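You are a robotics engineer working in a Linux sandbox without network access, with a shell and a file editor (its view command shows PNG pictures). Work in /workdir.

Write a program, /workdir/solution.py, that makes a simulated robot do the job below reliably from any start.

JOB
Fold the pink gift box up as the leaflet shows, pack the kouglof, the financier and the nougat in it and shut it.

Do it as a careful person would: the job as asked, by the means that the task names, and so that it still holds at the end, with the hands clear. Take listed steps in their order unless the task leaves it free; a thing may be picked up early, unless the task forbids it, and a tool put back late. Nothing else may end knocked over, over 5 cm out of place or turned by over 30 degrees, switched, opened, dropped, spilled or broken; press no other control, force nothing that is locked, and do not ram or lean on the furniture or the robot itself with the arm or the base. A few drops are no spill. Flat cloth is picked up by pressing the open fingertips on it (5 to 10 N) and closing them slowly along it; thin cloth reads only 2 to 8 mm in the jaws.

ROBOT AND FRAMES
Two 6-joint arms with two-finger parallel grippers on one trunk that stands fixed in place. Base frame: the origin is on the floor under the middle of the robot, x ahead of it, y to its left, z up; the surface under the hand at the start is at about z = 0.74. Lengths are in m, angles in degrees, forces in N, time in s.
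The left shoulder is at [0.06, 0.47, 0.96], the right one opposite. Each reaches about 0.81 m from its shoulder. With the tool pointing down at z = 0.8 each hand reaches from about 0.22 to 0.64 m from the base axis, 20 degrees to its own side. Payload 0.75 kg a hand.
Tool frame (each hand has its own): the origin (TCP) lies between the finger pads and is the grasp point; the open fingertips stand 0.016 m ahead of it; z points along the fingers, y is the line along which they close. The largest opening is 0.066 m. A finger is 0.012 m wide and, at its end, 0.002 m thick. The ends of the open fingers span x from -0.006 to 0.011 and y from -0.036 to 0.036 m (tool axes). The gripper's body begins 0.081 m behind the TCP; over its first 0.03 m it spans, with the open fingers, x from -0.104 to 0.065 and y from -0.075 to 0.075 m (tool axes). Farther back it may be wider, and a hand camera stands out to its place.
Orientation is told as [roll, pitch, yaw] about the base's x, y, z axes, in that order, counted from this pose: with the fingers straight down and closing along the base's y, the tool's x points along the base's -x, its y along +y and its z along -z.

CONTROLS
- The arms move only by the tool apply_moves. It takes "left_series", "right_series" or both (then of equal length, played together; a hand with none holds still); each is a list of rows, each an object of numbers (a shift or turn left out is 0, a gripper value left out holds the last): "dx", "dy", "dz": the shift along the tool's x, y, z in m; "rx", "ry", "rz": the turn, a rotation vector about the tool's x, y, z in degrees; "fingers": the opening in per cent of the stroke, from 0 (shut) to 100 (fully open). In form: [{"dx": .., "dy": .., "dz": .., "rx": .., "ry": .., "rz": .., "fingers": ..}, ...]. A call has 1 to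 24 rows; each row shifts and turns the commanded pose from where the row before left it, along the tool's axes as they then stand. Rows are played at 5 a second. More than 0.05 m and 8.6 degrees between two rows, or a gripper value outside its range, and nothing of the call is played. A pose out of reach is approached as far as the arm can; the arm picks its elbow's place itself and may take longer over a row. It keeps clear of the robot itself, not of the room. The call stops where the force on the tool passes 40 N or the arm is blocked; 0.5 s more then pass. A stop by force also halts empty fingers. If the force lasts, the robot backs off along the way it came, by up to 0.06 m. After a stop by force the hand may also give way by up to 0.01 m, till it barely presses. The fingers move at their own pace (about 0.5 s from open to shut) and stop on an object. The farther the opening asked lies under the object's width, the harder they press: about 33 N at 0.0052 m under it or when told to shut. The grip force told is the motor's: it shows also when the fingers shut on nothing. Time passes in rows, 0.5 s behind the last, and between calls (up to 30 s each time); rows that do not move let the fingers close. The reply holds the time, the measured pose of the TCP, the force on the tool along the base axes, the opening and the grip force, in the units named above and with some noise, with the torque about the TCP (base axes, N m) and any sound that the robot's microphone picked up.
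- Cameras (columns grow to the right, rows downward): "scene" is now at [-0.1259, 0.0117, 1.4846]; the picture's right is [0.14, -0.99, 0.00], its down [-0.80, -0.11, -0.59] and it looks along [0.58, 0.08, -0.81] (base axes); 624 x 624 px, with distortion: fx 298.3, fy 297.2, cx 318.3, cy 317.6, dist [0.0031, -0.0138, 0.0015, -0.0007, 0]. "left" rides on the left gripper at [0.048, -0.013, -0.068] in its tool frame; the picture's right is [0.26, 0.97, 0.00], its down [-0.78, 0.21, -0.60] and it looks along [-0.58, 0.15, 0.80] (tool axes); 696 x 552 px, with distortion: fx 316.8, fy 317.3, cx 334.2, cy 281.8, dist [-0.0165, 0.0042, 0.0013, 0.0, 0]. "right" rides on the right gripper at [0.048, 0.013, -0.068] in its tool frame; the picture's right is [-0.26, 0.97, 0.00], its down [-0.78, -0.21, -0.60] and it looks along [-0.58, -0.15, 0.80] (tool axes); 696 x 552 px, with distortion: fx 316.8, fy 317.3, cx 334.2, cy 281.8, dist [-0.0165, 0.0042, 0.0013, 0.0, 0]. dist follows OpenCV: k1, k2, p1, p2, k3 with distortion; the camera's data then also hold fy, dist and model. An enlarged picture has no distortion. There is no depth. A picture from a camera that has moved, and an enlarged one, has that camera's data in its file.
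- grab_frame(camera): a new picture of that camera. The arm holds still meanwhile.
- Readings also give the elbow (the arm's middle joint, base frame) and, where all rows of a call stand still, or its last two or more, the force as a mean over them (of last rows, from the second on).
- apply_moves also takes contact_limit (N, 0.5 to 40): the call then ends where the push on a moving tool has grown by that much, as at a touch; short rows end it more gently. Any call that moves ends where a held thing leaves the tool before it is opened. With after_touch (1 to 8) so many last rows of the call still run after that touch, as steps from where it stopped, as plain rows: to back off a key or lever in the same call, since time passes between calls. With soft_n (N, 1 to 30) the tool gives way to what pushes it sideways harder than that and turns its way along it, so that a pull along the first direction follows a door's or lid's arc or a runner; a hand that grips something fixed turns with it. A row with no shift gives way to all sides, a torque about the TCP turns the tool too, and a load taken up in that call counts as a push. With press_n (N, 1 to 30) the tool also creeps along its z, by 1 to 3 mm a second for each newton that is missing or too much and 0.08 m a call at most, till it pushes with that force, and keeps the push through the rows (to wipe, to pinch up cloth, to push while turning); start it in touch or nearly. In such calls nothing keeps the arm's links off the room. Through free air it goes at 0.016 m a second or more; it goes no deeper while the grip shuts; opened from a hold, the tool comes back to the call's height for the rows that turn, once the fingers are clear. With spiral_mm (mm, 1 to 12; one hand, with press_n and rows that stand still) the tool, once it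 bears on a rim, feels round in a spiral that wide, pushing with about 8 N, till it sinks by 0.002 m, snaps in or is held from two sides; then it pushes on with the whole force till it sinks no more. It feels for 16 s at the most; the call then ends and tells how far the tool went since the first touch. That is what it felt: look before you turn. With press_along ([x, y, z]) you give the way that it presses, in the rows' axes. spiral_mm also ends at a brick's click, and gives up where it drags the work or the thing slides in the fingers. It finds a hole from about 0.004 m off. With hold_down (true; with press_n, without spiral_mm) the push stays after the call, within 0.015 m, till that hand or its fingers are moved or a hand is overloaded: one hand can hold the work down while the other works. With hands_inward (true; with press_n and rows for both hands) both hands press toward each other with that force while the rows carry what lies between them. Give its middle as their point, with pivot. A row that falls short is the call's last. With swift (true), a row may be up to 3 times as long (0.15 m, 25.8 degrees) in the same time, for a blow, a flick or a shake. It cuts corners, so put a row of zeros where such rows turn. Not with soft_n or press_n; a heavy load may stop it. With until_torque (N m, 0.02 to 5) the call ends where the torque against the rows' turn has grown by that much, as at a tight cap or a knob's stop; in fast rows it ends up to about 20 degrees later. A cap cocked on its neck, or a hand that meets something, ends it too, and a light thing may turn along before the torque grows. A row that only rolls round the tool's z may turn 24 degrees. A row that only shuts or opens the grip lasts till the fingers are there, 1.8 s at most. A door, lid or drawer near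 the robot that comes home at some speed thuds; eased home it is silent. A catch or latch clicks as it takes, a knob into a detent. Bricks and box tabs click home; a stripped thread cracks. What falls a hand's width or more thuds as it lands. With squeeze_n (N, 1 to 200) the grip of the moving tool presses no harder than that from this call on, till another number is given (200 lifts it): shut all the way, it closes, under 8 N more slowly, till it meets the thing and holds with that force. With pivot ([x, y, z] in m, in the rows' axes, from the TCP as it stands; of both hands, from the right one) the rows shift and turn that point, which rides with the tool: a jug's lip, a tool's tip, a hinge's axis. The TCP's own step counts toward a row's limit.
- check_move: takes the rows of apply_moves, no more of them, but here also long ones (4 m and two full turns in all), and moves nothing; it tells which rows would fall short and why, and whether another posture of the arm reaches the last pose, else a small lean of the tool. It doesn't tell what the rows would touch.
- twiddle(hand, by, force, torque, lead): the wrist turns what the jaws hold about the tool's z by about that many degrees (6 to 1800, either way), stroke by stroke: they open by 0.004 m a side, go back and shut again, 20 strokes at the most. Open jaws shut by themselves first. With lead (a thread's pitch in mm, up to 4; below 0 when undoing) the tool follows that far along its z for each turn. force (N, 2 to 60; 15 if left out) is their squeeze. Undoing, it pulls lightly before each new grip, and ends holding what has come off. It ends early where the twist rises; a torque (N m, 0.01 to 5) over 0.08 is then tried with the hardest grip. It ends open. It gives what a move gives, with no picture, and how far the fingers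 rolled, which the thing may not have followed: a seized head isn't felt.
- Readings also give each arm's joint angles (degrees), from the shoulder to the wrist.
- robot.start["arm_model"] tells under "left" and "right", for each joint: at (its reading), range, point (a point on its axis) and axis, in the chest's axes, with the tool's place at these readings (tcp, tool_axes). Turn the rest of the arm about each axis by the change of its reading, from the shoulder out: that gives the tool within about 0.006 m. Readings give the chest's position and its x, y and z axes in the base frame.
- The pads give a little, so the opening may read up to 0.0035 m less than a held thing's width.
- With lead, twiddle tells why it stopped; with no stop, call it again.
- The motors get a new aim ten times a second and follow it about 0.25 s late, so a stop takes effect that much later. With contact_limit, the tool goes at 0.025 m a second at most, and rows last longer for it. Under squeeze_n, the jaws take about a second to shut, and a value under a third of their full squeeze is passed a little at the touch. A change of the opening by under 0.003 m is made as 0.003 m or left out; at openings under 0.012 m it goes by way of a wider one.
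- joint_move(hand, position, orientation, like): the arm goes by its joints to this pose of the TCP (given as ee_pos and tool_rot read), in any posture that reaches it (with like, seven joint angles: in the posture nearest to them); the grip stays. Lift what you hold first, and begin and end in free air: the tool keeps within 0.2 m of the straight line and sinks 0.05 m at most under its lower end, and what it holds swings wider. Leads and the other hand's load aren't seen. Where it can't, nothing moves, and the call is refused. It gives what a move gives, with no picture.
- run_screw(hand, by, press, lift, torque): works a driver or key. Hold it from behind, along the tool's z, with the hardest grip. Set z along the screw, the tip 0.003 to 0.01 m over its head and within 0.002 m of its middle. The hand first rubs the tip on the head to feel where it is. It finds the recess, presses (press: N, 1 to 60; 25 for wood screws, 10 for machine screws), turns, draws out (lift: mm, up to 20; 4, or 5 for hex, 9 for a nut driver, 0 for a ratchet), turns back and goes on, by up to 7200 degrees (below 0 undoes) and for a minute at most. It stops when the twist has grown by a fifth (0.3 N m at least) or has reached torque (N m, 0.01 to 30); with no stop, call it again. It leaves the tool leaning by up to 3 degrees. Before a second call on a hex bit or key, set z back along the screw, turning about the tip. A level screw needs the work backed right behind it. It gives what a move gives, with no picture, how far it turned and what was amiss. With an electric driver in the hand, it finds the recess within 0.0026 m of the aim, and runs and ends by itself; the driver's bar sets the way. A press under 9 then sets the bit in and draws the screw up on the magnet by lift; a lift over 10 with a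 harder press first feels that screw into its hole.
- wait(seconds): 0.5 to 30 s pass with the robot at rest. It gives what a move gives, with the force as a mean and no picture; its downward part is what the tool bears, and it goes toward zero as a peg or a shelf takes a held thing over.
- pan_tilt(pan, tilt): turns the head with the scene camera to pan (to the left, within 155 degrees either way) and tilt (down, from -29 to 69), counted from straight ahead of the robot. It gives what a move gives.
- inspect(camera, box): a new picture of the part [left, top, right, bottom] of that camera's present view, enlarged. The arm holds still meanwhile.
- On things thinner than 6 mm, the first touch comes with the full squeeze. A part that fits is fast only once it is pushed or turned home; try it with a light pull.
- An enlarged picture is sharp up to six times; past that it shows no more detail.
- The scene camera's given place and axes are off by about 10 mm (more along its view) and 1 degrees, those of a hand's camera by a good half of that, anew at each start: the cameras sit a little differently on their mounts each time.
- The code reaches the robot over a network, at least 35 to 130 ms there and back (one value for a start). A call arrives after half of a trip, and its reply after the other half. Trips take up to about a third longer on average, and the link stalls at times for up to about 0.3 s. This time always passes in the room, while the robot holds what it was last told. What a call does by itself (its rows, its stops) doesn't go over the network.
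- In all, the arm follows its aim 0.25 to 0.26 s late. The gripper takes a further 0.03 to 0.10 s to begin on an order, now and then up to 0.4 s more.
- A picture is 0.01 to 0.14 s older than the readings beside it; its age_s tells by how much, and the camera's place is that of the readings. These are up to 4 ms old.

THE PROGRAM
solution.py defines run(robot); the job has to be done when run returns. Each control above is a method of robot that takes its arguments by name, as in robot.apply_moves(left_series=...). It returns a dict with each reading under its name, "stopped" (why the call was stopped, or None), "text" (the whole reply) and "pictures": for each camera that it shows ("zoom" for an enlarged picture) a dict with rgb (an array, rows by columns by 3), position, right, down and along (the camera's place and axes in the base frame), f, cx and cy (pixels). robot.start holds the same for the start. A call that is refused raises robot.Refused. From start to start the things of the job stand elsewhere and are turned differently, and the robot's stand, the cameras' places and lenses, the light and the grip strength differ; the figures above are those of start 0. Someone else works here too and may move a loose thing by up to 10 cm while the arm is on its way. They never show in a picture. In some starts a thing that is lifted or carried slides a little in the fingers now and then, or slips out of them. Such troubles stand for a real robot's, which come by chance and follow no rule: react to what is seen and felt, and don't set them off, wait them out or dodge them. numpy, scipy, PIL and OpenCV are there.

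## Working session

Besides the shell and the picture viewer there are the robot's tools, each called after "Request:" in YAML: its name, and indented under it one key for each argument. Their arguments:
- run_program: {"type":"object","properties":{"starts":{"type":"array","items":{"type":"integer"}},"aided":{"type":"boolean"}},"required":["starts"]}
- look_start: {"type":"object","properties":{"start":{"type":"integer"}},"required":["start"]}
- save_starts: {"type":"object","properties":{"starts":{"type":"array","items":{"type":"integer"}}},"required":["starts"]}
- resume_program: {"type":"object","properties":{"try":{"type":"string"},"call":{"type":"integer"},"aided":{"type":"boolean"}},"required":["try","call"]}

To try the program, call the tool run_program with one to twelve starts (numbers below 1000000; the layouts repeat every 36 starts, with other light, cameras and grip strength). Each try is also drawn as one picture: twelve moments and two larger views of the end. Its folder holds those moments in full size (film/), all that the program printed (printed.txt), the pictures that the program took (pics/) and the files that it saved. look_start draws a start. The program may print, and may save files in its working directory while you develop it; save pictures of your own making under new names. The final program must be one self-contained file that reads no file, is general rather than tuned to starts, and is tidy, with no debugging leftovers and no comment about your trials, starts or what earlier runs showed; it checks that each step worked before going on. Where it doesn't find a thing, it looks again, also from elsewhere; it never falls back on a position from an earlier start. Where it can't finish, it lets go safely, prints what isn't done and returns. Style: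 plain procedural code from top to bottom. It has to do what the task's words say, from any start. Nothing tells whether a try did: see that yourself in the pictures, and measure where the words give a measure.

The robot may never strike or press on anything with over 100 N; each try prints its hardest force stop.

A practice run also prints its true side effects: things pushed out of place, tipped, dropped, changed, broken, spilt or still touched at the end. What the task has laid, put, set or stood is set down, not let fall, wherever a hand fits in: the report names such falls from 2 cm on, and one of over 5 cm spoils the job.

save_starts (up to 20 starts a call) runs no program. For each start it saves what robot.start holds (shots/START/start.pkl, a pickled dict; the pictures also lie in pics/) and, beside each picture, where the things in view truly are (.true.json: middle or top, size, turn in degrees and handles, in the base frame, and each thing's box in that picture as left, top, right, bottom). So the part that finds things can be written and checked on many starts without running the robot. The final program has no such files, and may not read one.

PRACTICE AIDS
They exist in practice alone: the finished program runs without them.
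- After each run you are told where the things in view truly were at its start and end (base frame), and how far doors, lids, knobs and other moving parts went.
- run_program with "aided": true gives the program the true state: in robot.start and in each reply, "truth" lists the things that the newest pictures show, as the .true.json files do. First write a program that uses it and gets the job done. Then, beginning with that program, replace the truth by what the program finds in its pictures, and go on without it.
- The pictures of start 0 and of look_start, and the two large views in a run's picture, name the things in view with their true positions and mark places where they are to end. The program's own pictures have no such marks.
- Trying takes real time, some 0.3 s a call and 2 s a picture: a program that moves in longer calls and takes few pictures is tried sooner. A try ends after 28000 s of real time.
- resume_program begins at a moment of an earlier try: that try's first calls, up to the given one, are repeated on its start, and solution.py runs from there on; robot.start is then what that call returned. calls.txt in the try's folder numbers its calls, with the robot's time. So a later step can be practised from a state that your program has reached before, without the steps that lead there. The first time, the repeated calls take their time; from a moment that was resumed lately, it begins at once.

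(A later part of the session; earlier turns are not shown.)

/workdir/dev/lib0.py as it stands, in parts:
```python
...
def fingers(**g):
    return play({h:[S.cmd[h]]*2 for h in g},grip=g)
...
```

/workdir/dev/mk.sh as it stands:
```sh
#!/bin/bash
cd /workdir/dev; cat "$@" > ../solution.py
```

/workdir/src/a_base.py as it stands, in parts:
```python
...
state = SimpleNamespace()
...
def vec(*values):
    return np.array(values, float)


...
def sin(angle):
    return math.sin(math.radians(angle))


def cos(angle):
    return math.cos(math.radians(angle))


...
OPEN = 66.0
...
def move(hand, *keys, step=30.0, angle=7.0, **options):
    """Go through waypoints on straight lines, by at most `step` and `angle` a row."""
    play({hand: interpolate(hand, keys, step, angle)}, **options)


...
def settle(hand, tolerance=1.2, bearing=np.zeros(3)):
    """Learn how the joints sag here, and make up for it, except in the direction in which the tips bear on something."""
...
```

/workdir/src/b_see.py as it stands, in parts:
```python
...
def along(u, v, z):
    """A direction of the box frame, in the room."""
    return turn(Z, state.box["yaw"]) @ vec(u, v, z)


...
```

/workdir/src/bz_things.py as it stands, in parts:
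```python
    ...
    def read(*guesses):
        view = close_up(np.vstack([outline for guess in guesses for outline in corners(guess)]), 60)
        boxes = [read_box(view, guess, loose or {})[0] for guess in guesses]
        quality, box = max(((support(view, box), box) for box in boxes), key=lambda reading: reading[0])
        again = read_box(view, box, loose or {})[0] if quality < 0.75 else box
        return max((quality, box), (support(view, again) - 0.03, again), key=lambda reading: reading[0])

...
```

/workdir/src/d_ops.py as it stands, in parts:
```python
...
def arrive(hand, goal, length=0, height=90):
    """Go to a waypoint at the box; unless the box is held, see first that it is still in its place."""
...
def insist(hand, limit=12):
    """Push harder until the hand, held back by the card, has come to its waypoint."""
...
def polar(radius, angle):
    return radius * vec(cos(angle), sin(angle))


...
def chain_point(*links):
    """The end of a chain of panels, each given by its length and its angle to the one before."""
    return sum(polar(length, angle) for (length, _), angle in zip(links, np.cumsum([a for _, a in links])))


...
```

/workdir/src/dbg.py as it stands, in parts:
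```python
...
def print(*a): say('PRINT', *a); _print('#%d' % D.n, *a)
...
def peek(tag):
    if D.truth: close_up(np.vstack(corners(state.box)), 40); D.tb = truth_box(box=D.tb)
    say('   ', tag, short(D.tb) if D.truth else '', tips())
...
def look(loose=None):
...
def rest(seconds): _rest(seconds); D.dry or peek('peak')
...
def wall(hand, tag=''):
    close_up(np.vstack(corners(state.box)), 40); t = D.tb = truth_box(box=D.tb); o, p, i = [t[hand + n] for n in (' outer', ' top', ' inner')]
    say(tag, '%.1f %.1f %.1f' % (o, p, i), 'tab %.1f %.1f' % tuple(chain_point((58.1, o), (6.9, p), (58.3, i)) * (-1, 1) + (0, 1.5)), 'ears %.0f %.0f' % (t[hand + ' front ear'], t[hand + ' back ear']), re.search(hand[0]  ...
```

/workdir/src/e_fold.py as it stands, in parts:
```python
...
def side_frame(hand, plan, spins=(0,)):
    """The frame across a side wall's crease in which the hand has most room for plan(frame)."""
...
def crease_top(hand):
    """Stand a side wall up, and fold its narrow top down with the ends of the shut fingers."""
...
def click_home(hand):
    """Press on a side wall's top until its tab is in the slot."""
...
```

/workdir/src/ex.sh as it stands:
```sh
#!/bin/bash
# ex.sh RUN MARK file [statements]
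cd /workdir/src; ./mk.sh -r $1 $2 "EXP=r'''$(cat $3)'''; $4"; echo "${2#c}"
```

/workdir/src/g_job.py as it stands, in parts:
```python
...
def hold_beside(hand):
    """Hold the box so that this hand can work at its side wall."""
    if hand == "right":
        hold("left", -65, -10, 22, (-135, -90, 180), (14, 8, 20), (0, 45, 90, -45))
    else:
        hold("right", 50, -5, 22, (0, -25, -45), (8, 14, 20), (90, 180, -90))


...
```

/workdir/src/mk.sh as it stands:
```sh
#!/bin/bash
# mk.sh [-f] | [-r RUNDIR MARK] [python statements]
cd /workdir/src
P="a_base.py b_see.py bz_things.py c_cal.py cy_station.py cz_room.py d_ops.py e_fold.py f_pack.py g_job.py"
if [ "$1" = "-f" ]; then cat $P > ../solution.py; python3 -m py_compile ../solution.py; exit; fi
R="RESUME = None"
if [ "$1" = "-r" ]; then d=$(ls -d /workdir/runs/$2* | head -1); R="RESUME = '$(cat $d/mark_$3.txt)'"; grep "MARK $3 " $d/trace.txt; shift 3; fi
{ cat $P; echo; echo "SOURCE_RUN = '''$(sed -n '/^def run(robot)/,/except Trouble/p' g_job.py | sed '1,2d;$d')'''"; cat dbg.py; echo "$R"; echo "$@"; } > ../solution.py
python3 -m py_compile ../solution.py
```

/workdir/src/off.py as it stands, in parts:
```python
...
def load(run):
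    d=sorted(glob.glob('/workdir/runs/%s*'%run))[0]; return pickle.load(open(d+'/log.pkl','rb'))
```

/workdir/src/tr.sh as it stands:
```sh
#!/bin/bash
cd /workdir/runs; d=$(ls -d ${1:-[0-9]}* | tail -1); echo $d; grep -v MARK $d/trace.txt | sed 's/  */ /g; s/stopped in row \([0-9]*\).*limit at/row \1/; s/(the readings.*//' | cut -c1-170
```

```bash
cd /workdir/src; cat > /tmp/tabs.py <<'E'
import pickle,glob,sys,math,types
for s in sys.argv[1:]:
    out=[];last=None
    for f in sorted(glob.glob('/workdir/runs/%s/log*.pkl'%s)):
        try: log,views=pickle.load(open(f,'rb'))
        except Exception as e: print(f,e); continue
        for v in views:
            T={t['name'].replace('pink gift box ',''):t for t in v[5]}
            for h in('right','left'):
                try:o,t,i=[T[h+n]['now'] for n in(' outer wall',' wall top',' inner wall')]
                except KeyError: continue
                if o>80 and o+t+i>235:
                    r=math.radians
                    x=-(58.1*math.cos(r(o))+6.9*math.cos(r(o+t))+58.3*math.cos(r(o+t+i)));z=1.5+58.1*math.sin(r(o))+6.9*math.sin(r(o+t))+58.3*math.sin(r(o+t+i))
                    k=(h,round(x,1),round(z,1))
                    if k not in [a[0] for a in out[-3:]]: out.append((k,'%d %s %.1f %.1f %.1f tab %.1f %.1f f/b %.0f %.0f ears %.0f %.0f'%(v[0],h[0],o,t,i,x,z,T['front wall']['now'],T['back wall']['now'],T[h+' front ear']['now'],T[h+' back ear']['now'])))
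    print(s);print('\n'.join(a[1] for a in out[:16]))
E
python3 /tmp/tabs.py 071_start8 071_start10 071_start5 071_start16
```

```text
Traceback (most recent call last):
  File "/tmp/tabs.py", line 16, in <module>
    if k not in [a[0] for a in out[-3:]]: out.append((k,'%d %s %.1f %.1f %.1f tab %.1f %.1f f/b %.0f %.0f ears %.0f %.0f'%(v[0],h[0],o,t,i,x,z,T['front wall']['now'],T['back wall']['now'],T[h+' front ear']['now'],T[h+' back ear']['now'])))
                                                                                                                                                                      ~^^^^^^^^^^^^^
KeyError: 'back wall'
```

```bash
cd /workdir/src; sed -i "s/T={t\['name'\].replace('pink gift box ',''):t for t in v\[5\]}/T.update({t['name'].replace('pink gift box ',''):t for t in v[5]})/; s/out=\[\];last=None/out=[];T={}/" /tmp/tabs.py; python3 /tmp/tabs.py 071_start8 071_start10 071_start5 071_start16; python3 - <<'E'
import json,glob
f=sorted(glob.glob('/workdir/shots/*/*scene*.true.json')+glob.glob('/workdir/shots/*/pics/*scene*.true.json'))[0]
d=json.load(open(f))
d=d if isinstance(d,list) else list(d.values())[0]
for t in d:
    if 'right' in t['name'] or 'slot' in t['name']: print(json.dumps(t)[:420])
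E
```

```text
071_start8
438 r 90.3 83.3 74.3 tab 29.1 6.4 f/b 84 83 ears 90 90
441 r 89.8 73.9 106.3 tab 6.4 3.2 f/b 84 83 ears 90 90
443 r 89.7 74.1 104.9 tab 7.6 3.2 f/b 84 83 ears 89 89
451 r 89.5 86.1 93.2 tab 7.6 1.8 f/b 88 88 ears 89 89
468 r 89.5 86.0 93.2 tab 7.7 1.9 f/b 90 89 ears 89 89
472 r 89.5 86.0 93.3 tab 7.6 1.9 f/b 90 89 ears 89 89
542 l 89.5 91.1 69.8 tab 25.9 4.6 f/b 90 89 ears 90 89
544 l 89.9 71.0 109.2 tab 6.3 3.6 f/b 90 89 ears 90 90
546 l 89.9 69.4 109.1 tab 8.0 3.8 f/b 90 89 ears 90 90
553 r 89.5 86.0 93.3 tab 7.6 1.9 f/b 90 89 ears 89 89
553 l 89.8 69.5 108.8 tab 8.2 3.8 f/b 90 89 ears 90 90
560 r 89.5 85.9 93.3 tab 7.7 1.9 f/b 90 89 ears 89 89
560 l 89.8 69.5 108.5 tab 8.5 3.8 f/b 90 89 ears 90 90
566 l 90.5 68.7 109.2 tab 8.6 3.8 f/b 90 89 ears 91 91
568 l 90.5 69.0 108.8 tab 8.7 3.7 f/b 90 89 ears 91 91
570 r 89.5 85.9 93.3 tab 7.7 1.9 f/b 90 89 ears 89 89
071_start10
392 r 90.3 77.8 81.6 tab 27.3 6.3 f/b 88 82 ears 91 90
395 r 89.9 70.3 109.8 tab 6.4 3.6 f/b 88 82 ears 90 90
397 r 89.8 69.5 108.9 tab 8.1 3.8 f/b 88 82 ears 90 90
404 r 89.8 69.6 108.5 tab 8.4 3.8 f/b 88 82 ears 90 89
456 r 89.5 70.2 88.3 tab 27.8 7.9 f/b 88 83 ears 89 89
459 r 89.8 73.4 106.8 tab 6.4 3.3 f/b 88 83 ears 90 90
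461 r 89.7 73.5 105.5 tab 7.6 3.3 f/b 88 83 ears 90 89
467 r 89.5 86.2 93.1 tab 7.6 1.8 f/b 88 88 ears 89 89
563 l 89.5 90.7 69.4 tab 26.7 4.9 f/b 89 89 ears 90 89
565 l 90.0 69.3 110.7 tab 6.5 3.7 f/b 89 89 ears 90 90
567 l 89.8 69.4 109.0 tab 8.1 3.8 f/b 89 89 ears 90 90
575 r 89.5 86.2 93.1 tab 7.6 1.8 f/b 89 89 ears 89 89
575 l 89.8 69.6 108.5 tab 8.4 3.8 f/b 89 89 ears 90 90
581 l 89.8 69.6 108.3 tab 8.6 3.8 f/b 89 89 ears 90 90
585 l 90.5 68.8 109.0 tab 8.7 3.8 f/b 89 89 ears 90 90
587 r 89.5 86.2 93.1 tab 7.6 1.8 f/b 89 89 ears 89 89
071_start5
460 r 88.8 86.9 78.0 tab 22.0 4.1 f/b 84 86 ears 89 89
471 r 90.8 86.6 71.4 tab 28.8 5.6 f/b 83 84 ears 94 95
473 r 89.9 71.4 108.7 tab 6.4 3.5 f/b 83 84 ears 90 90
475 r 89.8 69.5 108.9 tab 8.1 3.8 f/b 83 84 ears 90 90
481 r 89.8 69.6 108.5 tab 8.4 3.8 f/b 83 84 ears 89 90
534 r 90.5 68.6 85.9 tab 31.6 9.2 f/b 84 85 ears 92 92
537 r 89.9 69.8 110.3 tab 6.4 3.7 f/b 84 84 ears 90 90
597 r 89.5 70.9 89.9 tab 25.6 7.0 f/b 84 85 ears 89 89
600 r 89.9 70.5 109.6 tab 6.4 3.6 f/b 84 84 ears 90 90
602 r 89.8 69.4 109.2 tab 7.9 3.8 f/b 84 84 ears 90 90
071_start16
431 r 89.1 89.1 67.7 tab 29.8 6.6 f/b 85 83 ears 89 90
433 r 89.9 70.9 109.2 tab 6.4 3.6 f/b 85 84 ears 90 90
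496 r 90.4 73.3 86.2 tab 27.1 6.8 f/b 84 83 ears 90 90
500 r 89.8 69.5 109.1 tab 7.9 3.8 f/b 81 83 ears 90 90
572 r 90.3 70.3 86.9 tab 29.1 8.0 f/b 87 85 ears 90 90Traceback (most recent call last):
  File "<stdin>", line 5, in <module>
TypeError: 'float' object is not iterable
```

```bash
cd /workdir/src; cat > /tmp/x1.py <<'E'
hand='right'
o,t,i=[state.box[hand+n] for n in(' outer',' top',' inner')]
def plan(w):
    def held(o,t,e,opening,newtons=0,reach=16):
        return w(chain_point((58.1,o),(6.9,t))+polar(reach,e),e,opening,0,polar(newtons,o+180))
    e=o+t+i
    return [held(o,t,e,44,0,66),held(o,t,e,44),held(o,t,e,0),held(48,8,100,0)]+[held(48,tt,100,0,n) for tt,n in((10,8),(15,14),(20,20),(40,22),(60,22),(80,20),(100,18))]+[held(48,60,100,0),held(48,60,95,30),held(48,60,95,30,0,70)]
w=side_frame(hand,plan); keys=plan(w)
arrive(hand,keys[0],20,0); wall(hand)
move(hand,keys[1],keys[2],keys[2],step=15); wall(hand)
move(hand,keys[3],step=5,angle=5); wall(hand)
for k in keys[4:-3]:
    move(hand,k,k,step=3); wall(hand)
rest(4)
move(hand,*keys[-3:],step=8); wall(hand)
E
./ex.sh 071_start8 c413 /tmp/x1.py "QUIET=3000"
```

```text
413
```

Request:
resume_program:
  try: "071_start8"
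  call: 413
  aided: true

```text
start 8: the program ran to its end; ended at 728 s after 27 calls; force stops 0; side effects: wj parcel is still touched; picture: runs/075_start8/film.png
truly, at the start (base frame, m): pink gift box middle [0.377, 0.146, 0.741], turned -91.0 degrees; kouglof middle [0.586, -0.151, 0.755], turned 110.0 degrees; pink gift box inside top [0.381, 0.146, 0.743], turned -91.0 degrees; financier middle [0.51, -0.178, 0.753], turned 110.0 degrees; nougat middle [0.435, -0.205, 0.754], turned 110.0 degrees; pink gift box front wall middle [0.297, 0.148, 0.741], turned to 0.0 degrees (shut 90.0, open 0.0); pink gift box right front ear middle [0.295, 0.021, 0.741], turned to -0.0 degrees (shut 90.0, open 0.0); pink gift box back wall middle [0.458, 0.145, 0.741], turned to -0.0 degrees (shut 90.0, open 0.0); pink gift box left front ear middle [0.3, 0.275, 0.741], turned to -0.0 degrees (shut 90.0, open 0.0); pink gift box right outer wall middle [0.374, 0.009, 0.741], turned to -0.0 degrees (shut 90.0, open 0.0); pink gift box right inner wall middle [0.373, -0.055, 0.741], turned to 0.0 degrees (shut 90.0, open 0.0); pink gift box left outer wall middle [0.38, 0.284, 0.741], turned to -0.0 degrees (shut 90.0, open 0.0); pink gift box right wall top middle [0.374, -0.023, 0.741], turned to -0.0 degrees (shut 90.0, open 0.0); pink gift box right back ear middle [0.454, 0.018, 0.741], turned to 0.0 degrees (shut 90.0, open 0.0); pink gift box left wall top middle [0.38, 0.316, 0.741], turned to -0.0 degrees (shut 90.0, open 0.0); pink gift box left back ear middle [0.458, 0.272, 0.741], turned to 0.0 degrees (shut 90.0, open 0.0)
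truly, at the end (base frame, m): pink gift box middle [0.321, 0.109, 0.741], turned -80.0 degrees; pink gift box inside top [0.325, 0.11, 0.743], turned -80.0 degrees; financier middle [0.51, -0.178, 0.753], turned 110.0 degrees; nougat middle [0.435, -0.205, 0.754], turned 110.0 degrees; pink gift box left outer wall middle [0.298, 0.245, 0.742], turned to 0.0 degrees (shut 90.0, open 0.0); pink gift box left front ear middle [0.247, 0.226, 0.769], turned to -0.8 degrees (shut 90.0, open 0.0); pink gift box right inner wall middle [0.349, -0.054, 0.808], turned to 40.1 degrees (shut 90.0, open 0.0); pink gift box front wall middle [0.268, 0.1, 0.77], turned to 85.3 degrees (shut 90.0, open 0.0); pink gift box left back ear middle [0.363, 0.244, 0.768], turned to -20.9 degrees (shut 90.0, open 0.0); pink gift box right wall top middle [0.347, -0.046, 0.779], turned to 1.4 degrees (shut 90.0, open 0.0); pink gift box left wall top middle [0.293, 0.276, 0.742], turned to -0.0 degrees (shut 90.0, open 0.0); pink gift box back wall middle [0.376, 0.118, 0.77], turned to 82.2 degrees (shut 90.0, open 0.0); pink gift box right lid wing middle [0.427, 0.007, 0.841], turned to -0.2 degrees (shut 90.0, open 0.0); pink gift box right front ear middle [0.308, -0.001, 0.771], turned to 86.4 degrees (shut 90.0, open 0.0); pink gift box right outer wall middle [0.343, -0.021, 0.759], turned to 36.9 degrees (shut 90.0, open 0.0); pink gift box right back ear middle [0.371, 0.009, 0.772], turned to 85.4 degrees (shut 90.0, open 0.0)
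truly, parts that move: pink gift box front wall turns from 90 (shut) to 0 (open) degrees: 0 at the start, 0 to 85.3 on the way, 85.3 at the end; pink gift box right front ear turns from 90 (shut) to 0 (open) degrees: -0 at the start, -0 to 86.4 on the way, 86.4 at the end; pink gift box back wall turns from 90 (shut) to 0 (open) degrees: -0 at the start, -0 to 82.2 on the way, 82.2 at the end; pink gift box left front ear turns from 90 (shut) to 0 (open) degrees: -0 at the start, -0.8 to -0 on the way, -0.8 at the end; pink gift box right outer wall turns from 90 (shut) to 0 (open) degrees: -0 at the start, -0 to 67.6 on the way, 36.9 at the end; pink gift box right inner wall turns from 90 (shut) to 0 (open) degrees: 0 at the start, 0 to 48 on the way, 40.1 at the end; pink gift box left outer wall turns from 90 (shut) to 0 (open) degrees: -0 at the start, -0 to -0 on the way, 0 at the end; pink gift box right wall top turns from 90 (shut) to 0 (open) degrees: -0 at the start, -0 to 4.9 on the way, 1.4 at the end
 32.7 1.4 40.0 tab -70.6 92.8 ears 86 85 r[182 -6 101 e -0 1 1 F 3 -2 -0 g44]
 33.7 1.2 39.2 tab -70.0 93.8 ears 86 85 r[166 -6 53 e -2 1 0 F 5 -4 2 g2]
 49.9 2.5 46.9 tab -32.2 108.9 ears 86 85 r[147 -6 66 e -1 1 -1 F 4 -2 -1 g2]
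 50.1 3.0 47.1 tab -31.1 109.0 ears 86 85 r[146 -6 66 e -2 1 -1 F 9 -3 7 g2]
 50.2 3.6 47.4 tab -29.9 108.9 ears 86 85 r[146 -6 66 e -2 0 -1 F 12 -2 10 g2]
 50.9 4.6 48.0 tab -26.9 109.0 ears 86 85 r[144 -6 67 e -3 1 -1 F 14 -2 16 g2]
 53.9 4.9 46.3 tab -22.6 110.6 ears 86 85 r[141 -6 69 e -4 1 1 F 16 -3 19 g3]
 59.0 4.8 41.1 tab -18.0 113.8 ears 86 85 r[136 -6 72 e -6 1 4 F 17 -3 20 g3]
 66.4 2.6 34.8 tab -11.8 117.8 ears 86 85 r[129 -6 76 e -10 1 9 F 14 -4 21 g3]
 66.9 2.5 34.4 tab -11.3 118.0 ears 86 85 r[129 -6 76 e -10 1 11 F 13 -4 22 g3]
    peak (321 109 -80) front 85 back 82 lid -27 flap 20 lbe -21 li 19 rfe 86 rbe 85 ro 68 ri 34 l[-69 -11 4 e -4 -1 0 F -4 -3 29 g0] r[128 -6 76 e -10 1 11 F 13 -3 21 g3]
 36.9 1.4 40.1 tab -63.6 97.8 ears 86 85 r[140 -7 117 e 1 -1 -4 F -0 -0 -2 g30]
```

```bash
cd /workdir/src; cat > /tmp/x1.py <<'E'
hand='right'
o,t,i=[state.box[hand+n] for n in(' outer',' top',' inner')]
def plan(w):
    def held(o,t,e,opening,newtons=0,heading=0,reach=11):
        return w(chain_point((58.1,o),(6.9,t))+polar(reach,e),e,opening,0,polar(newtons,heading))
    e=o+t+i
    return [held(o,t,e,44,0,0,66),held(o,t,e,44),held(o,t,e,0),held(60,2,88,0,1,150),held(80,2,95,0,2,170),held(92,2,98,0,3,180)]+[held(92,tt,98,0,n,h) for tt,n,h in((8,12,200),(15,19,212),(25,23,220),(50,22,235),(75,19,250),(100,16,262))]+[held(75,100,100,0,14,255),held(55,100,100,0,12,235),held(52,60,100,0),held(52,60,95,30),held(52,60,95,30,0,0,70)]
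w=side_frame(hand,plan); keys=plan(w)
arrive(hand,keys[0],20,0)
move(hand,keys[1],keys[2],keys[2],step=15); wall(hand)
move(hand,*keys[3:6],step=6,angle=5); wall(hand)
for k in keys[6:-3]:
    move(hand,k,k,step=3); wall(hand)
rest(4)
move(hand,*keys[-3:],step=8); wall(hand)
E
./ex.sh 071_start8 c413 /tmp/x1.py "QUIET=3000"
```

```text
413
```

Request:
resume_program:
  try: "071_start8"
  call: 413
  aided: true

```text
start 8: the program ran to its end; ended at 733 s after 28 calls; force stops 0; side effects: wj parcel is still touched; picture: runs/076_start8/film.png
truly, at the start (base frame, m): pink gift box middle [0.377, 0.146, 0.741], turned -91.0 degrees; kouglof middle [0.586, -0.151, 0.755], turned 110.0 degrees; pink gift box inside top [0.381, 0.146, 0.743], turned -91.0 degrees; financier middle [0.51, -0.178, 0.753], turned 110.0 degrees; nougat middle [0.435, -0.205, 0.754], turned 110.0 degrees; pink gift box front wall middle [0.297, 0.148, 0.741], turned to 0.0 degrees (shut 90.0, open 0.0); pink gift box right front ear middle [0.295, 0.021, 0.741], turned to -0.0 degrees (shut 90.0, open 0.0); pink gift box back wall middle [0.458, 0.145, 0.741], turned to -0.0 degrees (shut 90.0, open 0.0); pink gift box left front ear middle [0.3, 0.275, 0.741], turned to -0.0 degrees (shut 90.0, open 0.0); pink gift box right outer wall middle [0.374, 0.009, 0.741], turned to -0.0 degrees (shut 90.0, open 0.0); pink gift box right inner wall middle [0.373, -0.055, 0.741], turned to 0.0 degrees (shut 90.0, open 0.0); pink gift box left outer wall middle [0.38, 0.284, 0.741], turned to -0.0 degrees (shut 90.0, open 0.0); pink gift box right wall top middle [0.374, -0.023, 0.741], turned to -0.0 degrees (shut 90.0, open 0.0); pink gift box right back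 ear middle [0.454, 0.018, 0.741], turned to 0.0 degrees (shut 90.0, open 0.0); pink gift box left wall top middle [0.38, 0.316, 0.741], turned to -0.0 degrees (shut 90.0, open 0.0); pink gift box left back ear middle [0.458, 0.272, 0.741], turned to 0.0 degrees (shut 90.0, open 0.0)
truly, at the end (base frame, m): pink gift box middle [0.321, 0.109, 0.741], turned -80.0 degrees; pink gift box inside top [0.325, 0.11, 0.743], turned -80.0 degrees; financier middle [0.51, -0.178, 0.753], turned 110.0 degrees; nougat middle [0.435, -0.205, 0.754], turned 110.0 degrees; pink gift box right inner wall middle [0.346, -0.04, 0.822], turned to 2.6 degrees (shut 90.0, open 0.0); pink gift box left outer wall middle [0.299, 0.245, 0.742], turned to 0.0 degrees (shut 90.0, open 0.0); pink gift box left front ear middle [0.246, 0.226, 0.769], turned to -0.8 degrees (shut 90.0, open 0.0); pink gift box right wall top middle [0.345, -0.033, 0.791], turned to 23.5 degrees (shut 90.0, open 0.0); pink gift box front wall middle [0.268, 0.1, 0.77], turned to 84.4 degrees (shut 90.0, open 0.0); pink gift box left back ear middle [0.363, 0.244, 0.768], turned to -20.9 degrees (shut 90.0, open 0.0); pink gift box left wall top middle [0.293, 0.276, 0.742], turned to -0.0 degrees (shut 90.0, open 0.0); pink gift box back wall middle [0.376, 0.118, 0.77], turned to 81.8 degrees (shut 90.0, open 0.0); pink gift box right lid wing middle [0.428, 0.007, 0.84], turned to -0.2 degrees (shut 90.0, open 0.0); pink gift box right front ear middle [0.307, 0.002, 0.771], turned to 94.0 degrees (shut 90.0, open 0.0); pink gift box right outer wall middle [0.342, -0.015, 0.765], turned to 52.6 degrees (shut 90.0, open 0.0); pink gift box right back ear middle [0.372, 0.009, 0.772], turned to 85.7 degrees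 (shut 90.0, open 0.0)
truly, parts that move: pink gift box front wall turns from 90 (shut) to 0 (open) degrees: 0 at the start, 0 to 85.3 on the way, 84.4 at the end; pink gift box right front ear turns from 90 (shut) to 0 (open) degrees: -0 at the start, -0 to 161.7 on the way, 94 at the end; pink gift box back wall turns from 90 (shut) to 0 (open) degrees: -0 at the start, -0 to 82.2 on the way, 81.8 at the end; pink gift box left front ear turns from 90 (shut) to 0 (open) degrees: -0 at the start, -0.8 to -0 on the way, -0.8 at the end; pink gift box right outer wall turns from 90 (shut) to 0 (open) degrees: -0 at the start, -0 to 94.6 on the way, 52.6 at the end; pink gift box right inner wall turns from 90 (shut) to 0 (open) degrees: 0 at the start, -41.5 to 40 on the way, 2.6 at the end; pink gift box left outer wall turns from 90 (shut) to 0 (open) degrees: -0 at the start, -0 to -0 on the way, 0 at the end; pink gift box right wall top turns from 90 (shut) to 0 (open) degrees: -0 at the start, -1.2 to 47.7 on the way, 23.5 at the end
 33.4 1.4 39.3 tab -70.1 93.5 ears 86 85 r[164 -6 47 e -2 1 -0 F 5 -3 1 g2]
 90.9 -1.2 9.6 tab 10.3 124.0 ears 96 94 r[105 -6 76 e 1 0 -2 F 11 -5 0 g2]
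 93.5 7.6 -1.3 tab 14.8 123.7 ears 141 121 r[101 -7 76 e -3 0 -2 F 16 -4 4 g2]
 94.5 12.6 -6.0 tab 17.8 123.2 ears 160 133 r[99 -7 75 e -3 0 -3 F 16 -2 9 g2]
 94.6 28.1 -20.5 tab 20.7 122.2 ears 162 134 r[97 -7 75 e -4 0 -3 F 18 -4 13 g3]
 94.5 45.3 -37.4 tab 22.3 120.8 ears 162 134 r[95 -6 73 e -4 0 -2 F 15 -3 19 g3]
 94.3 47.5 -40.8 tab 20.9 120.9 ears 156 131 r[96 -6 73 e -2 0 0 F 8 -3 20 g2]
 93.6 47.7 -41.5 tab 19.0 121.2 ears 143 122 r[97 -6 74 e -1 1 4 F 5 -2 23 g2]
 85.6 34.9 -21.6 tab 8.1 123.0 ears 94 88 r[107 -6 75 e -7 1 5 F -3 4 14 g2]
 71.2 37.4 -9.6 tab -7.4 120.6 ears 94 86 r[122 -6 73 e -11 0 9 F 1 3 13 g2]
    peak (321 109 -80) front 84 back 82 lid -27 flap 20 lbe -21 li 19 rfe 94 rbe 86 ro 71 rt 37 ri -9 l[-69 -11 4 e -4 -1 0 F -3 -3 28 g0] r[123 -6 73 e -10 0 9 F 1 3 12 g2]
 52.6 23.5 2.6 tab -48.4 111.5 ears 94 86 r[136 -7 118 e 0 -0 -6 F 1 -0 -2 g30]
```

```bash
cd /workdir; ls runs/071_start8 | grep -v mark_ | head -30; grep -rl "def crease_top" /tmp/*.py /workdir/runs/071_start8 2>/dev/null; sed -n '/^def crease_top/,/^def click_home/p' runs/071_start8/solution.py 2>/dev/null
```

```text
calls.txt
film
film.png
log00.pkl
log01.pkl
log02.pkl
log03.pkl
log04.pkl
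log05.pkl
log06.pkl
log07.pkl
log08.pkl
log09.pkl
log10.pkl
pics
printed.txt
solution.py
trace.txt
/workdir/runs/071_start8/solution.py
def crease_top(hand):
    """Stand a side wall up, and fold its narrow top down with the ends of the shut fingers."""
    def plan(w):
        def pressed(top, elevation, newtons, heading):
            return w(vec(0, 58.1) + polar(6.9, 90 + top) + polar(1.6, elevation), elevation, 0, 0, polar(newtons, heading))

        return [w((76, 30), 46, 0),
                *[w(polar(70.5, a) - polar(6.25, 136), 46, 0, 0, polar(2.5, a + 90)) for a in (34, 55, 75, 92)],
                *[pressed(*how) for how in ((0, 46, 10, 220), (15, 46, 22, 222), (35, 55, 25, 232), (60, 72, 25, 250),
                                            (88, 88, 26, 262))]]

    w = side_frame(hand, plan, (90, -90, 60, -60))
    keys = plan(w)
    arrive(hand, keys[0], 50, 0)
    move(hand, *keys[1:5], step=6)
    for k in keys[5:]:
        move(hand, k, k, step=3, angle=3)
    insist(hand, 4)
    rest(6)
    move(hand, w((-5, 62), 88, 0), w((10, 100), 80, 0), step=10)
    state.box.update({hand + " outer": 55, hand + " top": 50})
    look({hand + " outer": (20, 85), hand + " top": (0, 80)})


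def roll_over(hand):
    """Roll a side wall's inner half over the ears and squeeze it until its tab is over the slot."""
    def plan(w):
        def rolled(angle, reach, elevation):
            tip = vec(-6, 59) + polar(reach, angle) + polar(1.5, angle - 90)
            return w(tip, elevation, (1 - tip[0]) / sin(elevation), -1, polar(3, angle + 90) - (4, 0))

        return [w((62, 30), 42, OPEN, 1), *[w(polar(48, a), 42, OPEN, 1, polar(2.5, a + 90)) for a in (48, 68)],
                w((1, 46), 46, 60, 1, (-4, 0)),
                *[rolled(*how) for how in ((180, 28, 55), (200, 28, 60), (220, 30, 68), (235, 34, 79), (245, 42, 88))],
                w((1.5, 9), 90, 28, 1, (-2, 0))]

    w = side_frame(hand, plan)
    keys = plan(w)
    arrive(hand, keys[0], 50, 0)
    move(hand, *keys[1:], step=5, angle=4)
    move(hand, *[w((1.5, 9), 90, opening, 1, (0, 1)) for opening in (20, 14, 10) for _ in range(3)],
         *[w((-3.5, 9), 90, 0)] * 4, squeeze_n=20)
    move(hand, w((-3.5, 9), 90, 14), w((-3.5, 9), 90, 26), w((-3.5, 80), 90, 26), squeeze_n=200)
    state.box.update({hand + " outer": 90, hand + " top": 75, hand + " inner": 105})


def click_home(hand):
```

```bash
cd /workdir/src; python3 - <<'E'
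import re
s=open('e_fold.py').read()
a=s.index('def crease_top'); b=s.index('def click_home')
s=s[:a]+'''def crease_top(hand):
    """Stand a side wall up, and fold its narrow top down with the ends of the shut fingers."""
    outer, top = state.box[hand + " outer"], state.box[hand + " top"]

    def plan(w):
        def behind(angle, newtons):
            return w(polar(np.interp(angle, (outer, 92), (63, 68.5)), angle) - polar(6.25, 136), 46, 0, 0, polar(newtons, angle + 90))

        def pressed(angle, wall, elevation, newtons, heading):
            ridge = chain_point((58.1, wall), (6.9, max(top, angle)))
            return w(ridge + polar(1.6, elevation), elevation, 0, 0, polar(newtons, heading))

        return [behind(outer - 12, 0), *[behind(angle, 3) for angle in np.linspace(outer, 92, 4)],
                *[pressed(*how) for how in ((0, 90, 46, 10, 220), (15, 90, 46, 22, 222), (35, 90, 55, 25, 232),
                                            (55, 90, 68, 24, 252), (70, 88, 80, 24, 268), (92, 87, 92, 27, 270))]]

    w = side_frame(hand, plan, (90, -90, 60, -60))
    keys = plan(w)
    arrive(hand, keys[0], 50, 0)
    move(hand, *keys[1:5], step=6)
    settle(hand, 1.2, along(1, 0, 0))
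    move(hand, *[k for k in keys[5:-1] for _ in range(2)], step=3, angle=3)
    settle(hand, 1.5, Z)
    move(hand, keys[-1], keys[-1], step=3, angle=3)
    insist(hand, 4)
    rest(6)
    move(hand, w((-3, 63), 90, 0), w((10, 100), 80, 0), step=10)
    state.box.update({hand + " outer": 53, hand + " top": 53})
    look({hand + " outer": (20, 85), hand + " top": (0, 80)})


def roll_over(hand):
    """Roll a side wall's inner half over the ears, squeeze it until its tab is over the slot, and stroke it down."""
    def plan(w):
        def rolled(angle, reach, elevation):
            tip = vec(-6, 59) + polar(reach, angle) + polar(1.5, angle - 90)
            return w(tip, elevation, (1 - tip[0]) / sin(elevation), -1, polar(3, angle + 90) - (4, 0))

        return [w((62, 30), 42, OPEN, 1), *[w(polar(48, a), 42, OPEN, 1, polar(2.5, a + 90)) for a in (48, 68)],
                w((1, 46), 46, 60, 1, (-4, 0)),
                *[rolled(*how) for how in ((180, 28, 55), (200, 28, 60), (220, 30, 68), (235, 34, 79), (245, 42, 88))],
                w((1.5, 11), 90, 28, 1, (-2, 0))]

    w = side_frame(hand, plan)
    keys = plan(w)
    arrive(hand, keys[0], 50, 0)
    move(hand, *keys[1:], step=5, angle=4)
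    move(hand, *[w((1.5, 11), 90, opening, 1, (0, 1)) for opening in (20, 14, 10) for _ in range(3)],
         *[w((-3.5, 11), 90, 0)] * 4, squeeze_n=20)
    move(hand, *[w((-3.5, 11), 90, 0)] * 5, squeeze_n=5)
    move(hand, *[w((-3.5, 7), 90, 0, 0, (0, -12))] * 7, step=1.5)
    move(hand, w((-3.5, 7), 90, 14), w((-3.5, 7), 90, 26), w((-3.5, 80), 90, 26), squeeze_n=200)
    state.box.update({hand + " outer": 90, hand + " top": 78, hand + " inner": 102})


'''+s[b:]
open('e_fold.py','w').write(s)
E
cat > /tmp/x1.py <<'E'
hand='right'
crease_top(hand); roll_over(hand); click_home(hand); wall(hand)
E
./ex.sh 071_start8 c413 /tmp/x1.py "QUIET=3000; D.trace={'crease_top','roll_over','click_home'}"
```

```text
413
```

Request:
resume_program:
  try: "071_start8"
  call: 413
  aided: true

```text
start 8: the program ran to its end; ended at 767 s after 44 calls; force stops 0; side effects: wj parcel is still touched; picture: runs/077_start8/film.png
truly, at the start (base frame, m): pink gift box middle [0.377, 0.146, 0.741], turned -91.0 degrees; kouglof middle [0.586, -0.151, 0.755], turned 110.0 degrees; pink gift box inside top [0.381, 0.146, 0.743], turned -91.0 degrees; financier middle [0.51, -0.178, 0.753], turned 110.0 degrees; nougat middle [0.435, -0.205, 0.754], turned 110.0 degrees; pink gift box front wall middle [0.297, 0.148, 0.741], turned to 0.0 degrees (shut 90.0, open 0.0); pink gift box right front ear middle [0.295, 0.021, 0.741], turned to -0.0 degrees (shut 90.0, open 0.0); pink gift box back wall middle [0.458, 0.145, 0.741], turned to -0.0 degrees (shut 90.0, open 0.0); pink gift box left front ear middle [0.3, 0.275, 0.741], turned to -0.0 degrees (shut 90.0, open 0.0); pink gift box right outer wall middle [0.374, 0.009, 0.741], turned to -0.0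 degrees (shut 90.0, open 0.0); pink gift box right inner wall middle [0.373, -0.055, 0.741], turned to 0.0 degrees (shut 90.0, open 0.0); pink gift box left outer wall middle [0.38, 0.284, 0.741], turned to -0.0 degrees (shut 90.0, open 0.0); pink gift box right wall top middle [0.374, -0.023, 0.741], turned to -0.0 degrees (shut 90.0, open 0.0); pink gift box right back ear middle [0.454, 0.018, 0.741], turned to 0.0 degrees (shut 90.0, open 0.0); pink gift box left wall top middle [0.38, 0.316, 0.741], turned to -0.0 degrees (shut 90.0, open 0.0); pink gift box left back ear middle [0.458, 0.272, 0.741], turned to 0.0 degrees (shut 90.0, open 0.0)
truly, at the end (base frame, m): pink gift box middle [0.322, 0.109, 0.741], turned -81.0 degrees; pink gift box inside top [0.326, 0.109, 0.743], turned -81.0 degrees; financier middle [0.51, -0.178, 0.753], turned 110.0 degrees; nougat middle [0.435, -0.205, 0.754], turned 110.0 degrees; pink gift box right wall top middle [0.339, 0.005, 0.8], turned to 86.2 degrees (shut 90.0, open 0.0); pink gift box left outer wall middle [0.299, 0.244, 0.742], turned to 0.0 degrees (shut 90.0, open 0.0); pink gift box left front ear middle [0.249, 0.226, 0.769], turned to -0.8 degrees (shut 90.0, open 0.0); pink gift box front wall middle [0.27, 0.1, 0.77], turned to 88.4 degrees (shut 90.0, open 0.0); pink gift box right lid wing middle [0.417, 0.005, 0.844], turned to -0.2 degrees (shut 90.0, open 0.0); pink gift box right inner wall middle [0.338, 0.009, 0.772], turned to 93.1 degrees (shut 90.0, open 0.0); pink gift box right outer wall middle [0.339, 0.001, 0.771], turned to 89.5 degrees (shut 90.0, open 0.0); pink gift box right front ear middle [0.31, 0.0, 0.77], turned to 89.4 degrees (shut 90.0, open 0.0); pink gift box left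 back ear middle [0.36, 0.243, 0.769], turned to -20.9 degrees (shut 90.0, open 0.0); pink gift box left wall top middle [0.294, 0.276, 0.742], turned to -0.0 degrees (shut 90.0, open 0.0); pink gift box back wall middle [0.373, 0.117, 0.771], turned to 88.3 degrees (shut 90.0, open 0.0); pink gift box left inner wall middle [0.289, 0.305, 0.751], turned to 19.9 degrees (shut 90.0, open 0.0)
truly, parts that move: pink gift box front wall turns from 90 (shut) to 0 (open) degrees: 0 at the start, 0 to 88.4 on the way, 88.4 at the end; pink gift box right front ear turns from 90 (shut) to 0 (open) degrees: -0 at the start, -0 to 93.9 on the way, 89.4 at the end; pink gift box back wall turns from 90 (shut) to 0 (open) degrees: -0 at the start, -0 to 88.3 on the way, 88.3 at the end; pink gift box left front ear turns from 90 (shut) to 0 (open) degrees: -0 at the start, -0.8 to -0 on the way, -0.8 at the end; pink gift box right outer wall turns from 90 (shut) to 0 (open) degrees: -0 at the start, -0 to 90.7 on the way, 89.5 at the end; pink gift box right inner wall turns from 90 (shut) to 0 (open) degrees: 0 at the start, 0 to 109.3 on the way, 93.1 at the end; pink gift box left outer wall turns from 90 (shut) to 0 (open) degrees: -0 at the start, -0 to -0 on the way, 0 at the end; pink gift box right wall top turns from 90 (shut) to 0 (open) degrees: -0 at the start, -0 to 93.7 on the way, 86.2 at the end
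crease_top right
L 90.2 1.4 40.0 tab 39.1 110.1 ears 90 90 r[108 -8 67 e -3 -1 1 F 4 -2 1 g0]
L 89.2 80.4 40.7 tab 56.3 31.4 ears 89 89 r[101 -7 62 e -3 -0 -3 F -0 -2 20 g0]
L 87.4 88.2 26.2 tab 58.4 38.4 ears 89 91 r[103 -7 61 e -2 0 -2 F 4 -5 25 g0]
    peak (321 109 -80) front 85 back 83 lid -27 flap 20 lbe -21 li 19 rfe 89 rbe 89 ro 88 rt 94 ri 30 l[-69 -11 4 e -4 -1 0 F -3 -3 28 g0] r[102 -7 60 e -2 -0 -2 F 2 -3 23 g0]
L 51.7 54.6 35.4 tab 11.7 89.9 ears 87 86 r[118 0 98 e -0 7 -4 F -5 3 -1 g0]
    look (321 109 -80) rbe 86 ro 52 rt 55 ri 35 | q 0.92 
roll_over right
L 90.4 90.7 66.0 tab 30.0 5.8 ears 90 90 r[96 1 19 e 0 7 6 F 8 -3 4 g27]
L 89.9 70.8 109.3 tab 6.4 3.6 ears 90 90 r[105 1 19 e 0 8 6 F -2 -1 8 g8]
L 89.9 70.9 109.2 tab 6.4 3.6 ears 90 90 r[105 1 19 e 0 8 6 F -1 0 8 g8]
    heard: click
L 89.6 82.4 98.0 tab 6.4 2.3 ears 89 89 r[105 -3 7 e 0 4 -3 F -6 4 5 g10]
L 89.5 82.0 97.2 tab 7.6 2.3 ears 89 89 r[107 -4 79 e 2 3 -3 F -1 -0 -1 g26]
click_home right
L 89.7 86.1 93.2 tab 7.6 1.8 ears 90 90 r[103 -6 61 e 1 1 0 F -3 2 24 g0]
L 89.5 86.2 93.1 tab 7.6 1.8 ears 89 89 r[108 -6 99 e -0 1 -3 F -4 3 -0 g0]
    look (322 109 -81) front 88 back 87 rbe 89 ro 90 rt 86 ri 93 | q 0.97 
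 89.5 86.2 93.1 tab 7.6 1.8 ears 89 89 r[108 -6 99 e -0 1 -3 F -4 3 -0 g0]
```

```bash
cd /workdir/src; for s in 8 10 3 5 16; do echo "== $s"; grep -v MARK ../runs/071_start$s/trace.txt | sed 's/  */ /g' | awk '/== 2/{p=1} /crease_top/{if(p)exit} p' | grep -E "back [0-9]|front [0-9]|square|== |fold_ear" | sed 's/ [lr]\[.*//' | cut -c1-110; done
```

```text
== 8
 48 == 2 raise_back()
 136 peak (308 205 -64 tilt 4) front 4 back 99 lid 6 flap 7
 139 look (315 205 -67) back 52 lid -0 flap 16 | q 0.92 
 142 L15 (315 205 -67) back 67 flap 19
 144 L16 (315 205 -67) back 73 lid 2
 146 L17 (313 205 -66) back 134 lid -27 rw -14
 149 peak (313 205 -66) back 150 lid -51 lbe -42 rbe -42 rw -9
 156 look (313 205 -66) | q 0.37 back 52!150 lid -10!-50 lbe -25!-42 rbe -22!-42 rw 0!-9
 156 == 3 raise_front()
 163 look (315 211 -61) front 1 back 86 lid -26 lbe -22 | q 0.56 back 149!86 lid -51!-26 lbe -42!-22 rw 0!-9
 216 peak (376 160 -105) back 79 ri 43
 270 peak (381 151 -104) front 39
 273 look (387 149 -105) front 18 | q 0.94 
 292 peak (395 146 -107) front 143 lfe -15 rfe -15
 295 look (395 146 -107) front 85 lfe -1 rfe -1 | q 0.93 front 62!85 lfe -14!-1 rfe -14!-1
 295 == 4 work_at((365, 140, -93))
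 295 == 5 raise_strip("right")
 319 fold_ear right front
 348 fold_ear right front
 356 peak (361 143 -91) front 79 back 76 rfe 146
 359 fold_ear right back
 364 peak (361 143 -91) back 74 rbe 145
 379 == 6 work_at((330, 110, -81))
 379 == 7 lock_side("right")
 396 square_walls right
 403 peak (322 111 -80) front 93 back 82 ro 33
 405 look (321 109 -80) front 85 | q 0.94 
== 10
 45 == 2 raise_back()
 114 peak (275 183 -60) back 91 lid 22 flap -1
 117 look (276 183 -60) back 44 lid 12 flap 6 | q 0.83 lid 7!12
 120 L15 (276 183 -60) back 58 lid 18
 124 L17 (274 183 -59) back 138 lid -32 lbe -5 rbe -5 rw -12
 128 peak (273 183 -59) back 148 lid -48 lbe -34 rbe -34
 130 L21 (273 183 -59) back 96 lid -23 rbe -17 rw -1
 132 L22 (273 183 -59) back 85
 133 == 3 raise_front()
 191 peak (384 156 -108) back 79 ri 42
 244 peak (398 143 -106) front 38
 247 look (402 141 -107) front 18 | q 0.77 
 266 peak (403 141 -107) front 148 lfe -28 rfe -28
 269 look (403 141 -107) front 88 lfe -13 rfe -13 | q 0.71 
 269 == 4 work_at((365, 140, -93))
 269 == 5 raise_strip("right")
 292 fold_ear right front
 300 peak (370 141 -93) front 78 rfe 154
 303 fold_ear right back
 311 peak (370 141 -93) back 75 rbe 137
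 327 == 6 work_at((330, 110, -81))
 327 == 7 lock_side("right")
 344 square_walls right
 346 look (327 110 -81) front 88 | q 0.76 front 79!88 rbe 90!81
 352 peak (334 114 -80) front 93 back 83
 354 look (335 114 -80) front 88 | q 0.83 rbe 90!80
== 3
 45 == 2 raise_back()
 129 peak (304 208 -65) back 98 lid 10 flap 4
 132 look (307 208 -66) back 50 lid 1 flap 12 | q 0.86 
 135 L15 (307 208 -66) back 67 lid 5 flap 15
 137 L16 (307 208 -66) back 72
 139 L17 (306 208 -66) back 136 lid -28 rw -13
 143 peak (306 208 -66) back 151 lid -50 lbe -44 rbe -44
 150 look (306 208 -66) | q 0.47 back 100!150 lid 15!-48 flap 10!15 lbe -12!-42 rbe -32!-42 rw 0!-11
 150 == 3 raise_front()
 157 look (312 218 -60) back 87 lid -25 lbe -22 rw 0 | q 0.62 back 152!87 lid -46!-25 lbe -43!-22
 232 peak (394 192 -109) back 80 ri 42
 308 peak (384 197 -111) front 38
 311 look (386 197 -111) front 17 | q 0.80 
 330 peak (388 196 -112) front 149 lfe -30 rfe -30
 333 look (388 196 -112) front 89 lfe -14 rfe -14 | q 0.68 
 333 == 4 work_at((365, 140, -93))
 333 == 5 raise_strip("right")
 356 fold_ear right front
 364 peak (383 234 -86) front 104 back 77 rfe 13
 369 look (383 233 -85) front 89 rfe 3 | q 0.75 rfe 84!3
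 394 fold_ear right front
 402 peak (367 214 -91) front 79 rfe 159
 405 fold_ear right back
 413 peak (368 214 -91) back 74 rbe 140
 428 == 6 work_at((330, 110, -81))
 428 == 7 lock_side("right")
 444 square_walls right
 453 peak (329 119 -80) front 89 back 92 rbe 85 ro 24
 455 look (329 119 -80) back 87 rbe 83 ro 28 | q 0.78 
== 5
 46 == 2 raise_back()
 138 peak (310 204 -61) back 94 lid 18 flap 5
 141 look (315 205 -63) back 46 lid 9 flap 13 | q 0.88 
 144 L15 (315 205 -63) back 50 lid 33 flap 15
 146 L16 (315 205 -63) back 58
 148 L17 (315 205 -63) back 139 lid -33 lbe -8 rbe -8 rw -12
 152 peak (315 204 -63) back 150 lid -49 lbe -42 rbe -42
 159 look (315 205 -63) | q 0.36 back 54!149 lid -12!-48 lbe -28!-41 rbe -18!-41
 159 == 3 raise_front()
 166 look (315 209 -59) back 88 lid -16 lbe -22 rw -0 | q 0.62 back 151!88 lid -46!-16 lbe -42!-22
 215 peak (395 156 -105) back 80 lid -14 ri 42
 293 peak (391 158 -106) front 37
 296 look (395 160 -107) front 17 | q 0.93 
 317 peak (404 157 -110) front 142 lfe -12 rfe -12
 320 look (404 157 -110) front 84 lfe -1 rfe -1 | q 0.89 front 62!84 lfe -14!-1 rfe -14!-1
 320 == 4 work_at((365, 140, -93))
 320 == 5 raise_strip("right")
 343 fold_ear right front
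 350 peak (397 169 -79) front 94 rfe 47
 355 look (397 169 -79) front 84 rfe 25 | q 0.92 rfe 86!25
 378 fold_ear right front
 384 peak (373 149 -89) front 80 back 77 rfe 146
 387 fold_ear right back
 395 peak (373 148 -89) back 74 rbe 141
 410 == 6 work_at((330, 110, -81))
 410 == 7 lock_side("right")
 427 square_walls right
 434 peak (334 114 -80) front 91 back 93 lid -23 rbe 88
 436 look (333 114 -80) front 85 back 87 lid -18 rfe 84 rbe 84 | q 0.99 
== 16
 62 == 2 raise_back()
 149 peak (303 217 -60) back 100 lid 8 flap 5
 152 look (306 217 -62) back 51 lid -1 flap 14 | q 0.87 
 155 L15 (306 217 -62) back 67 lid 2 flap 17
 157 L16 (306 217 -62) back 71
 159 L17 (305 217 -61) back 137 lid -31 lbe -3 rbe -3 rw -13
 163 peak (305 217 -61) back 150 lid -50 lbe -41 rbe -41
 165 L21 (305 217 -61) back 95 lid -24 lbe -20 rbe -20 rw -1
 167 L22 (305 217 -61) back 86
 168 == 3 raise_front()
 225 peak (389 237 -106) back 77 ri 42
 281 peak (389 233 -105) front 38
 284 look (399 233 -102) front 18 | q 0.88 
 305 peak (404 231 -104) front 147 lfe -25 rfe -25
 308 look (404 231 -104) front 88 lfe -11 rfe -11 | q 0.84 
 308 == 4 work_at((365, 140, -93))
 308 == 5 raise_strip("right")
 333 fold_ear right front
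 340 peak (368 239 -93) front 80 rfe 152
 343 fold_ear right back
 351 peak (368 239 -93) back 73 rbe 143
 365 == 6 work_at((330, 110, -81))
 365 == 7 lock_side("right")
 382 square_walls right
 391 peak (353 160 -80) front 93 back 80 rbe 85 ro 45
 393 look (353 161 -80) front 88 | q 0.92 
```

```bash
cd /workdir/src; cat > /tmp/x1.py <<'E'
hand='right'
peek('first'); hold_beside(hand)
crease_top(hand); roll_over(hand); peek('rolled'); click_home(hand); wall(hand); rest(20)
E
./ex.sh 071_start8 c396 /tmp/x1.py "QUIET=3000; D.trace={'crease_top','roll_over','click_home'}"
```

```text
396
```

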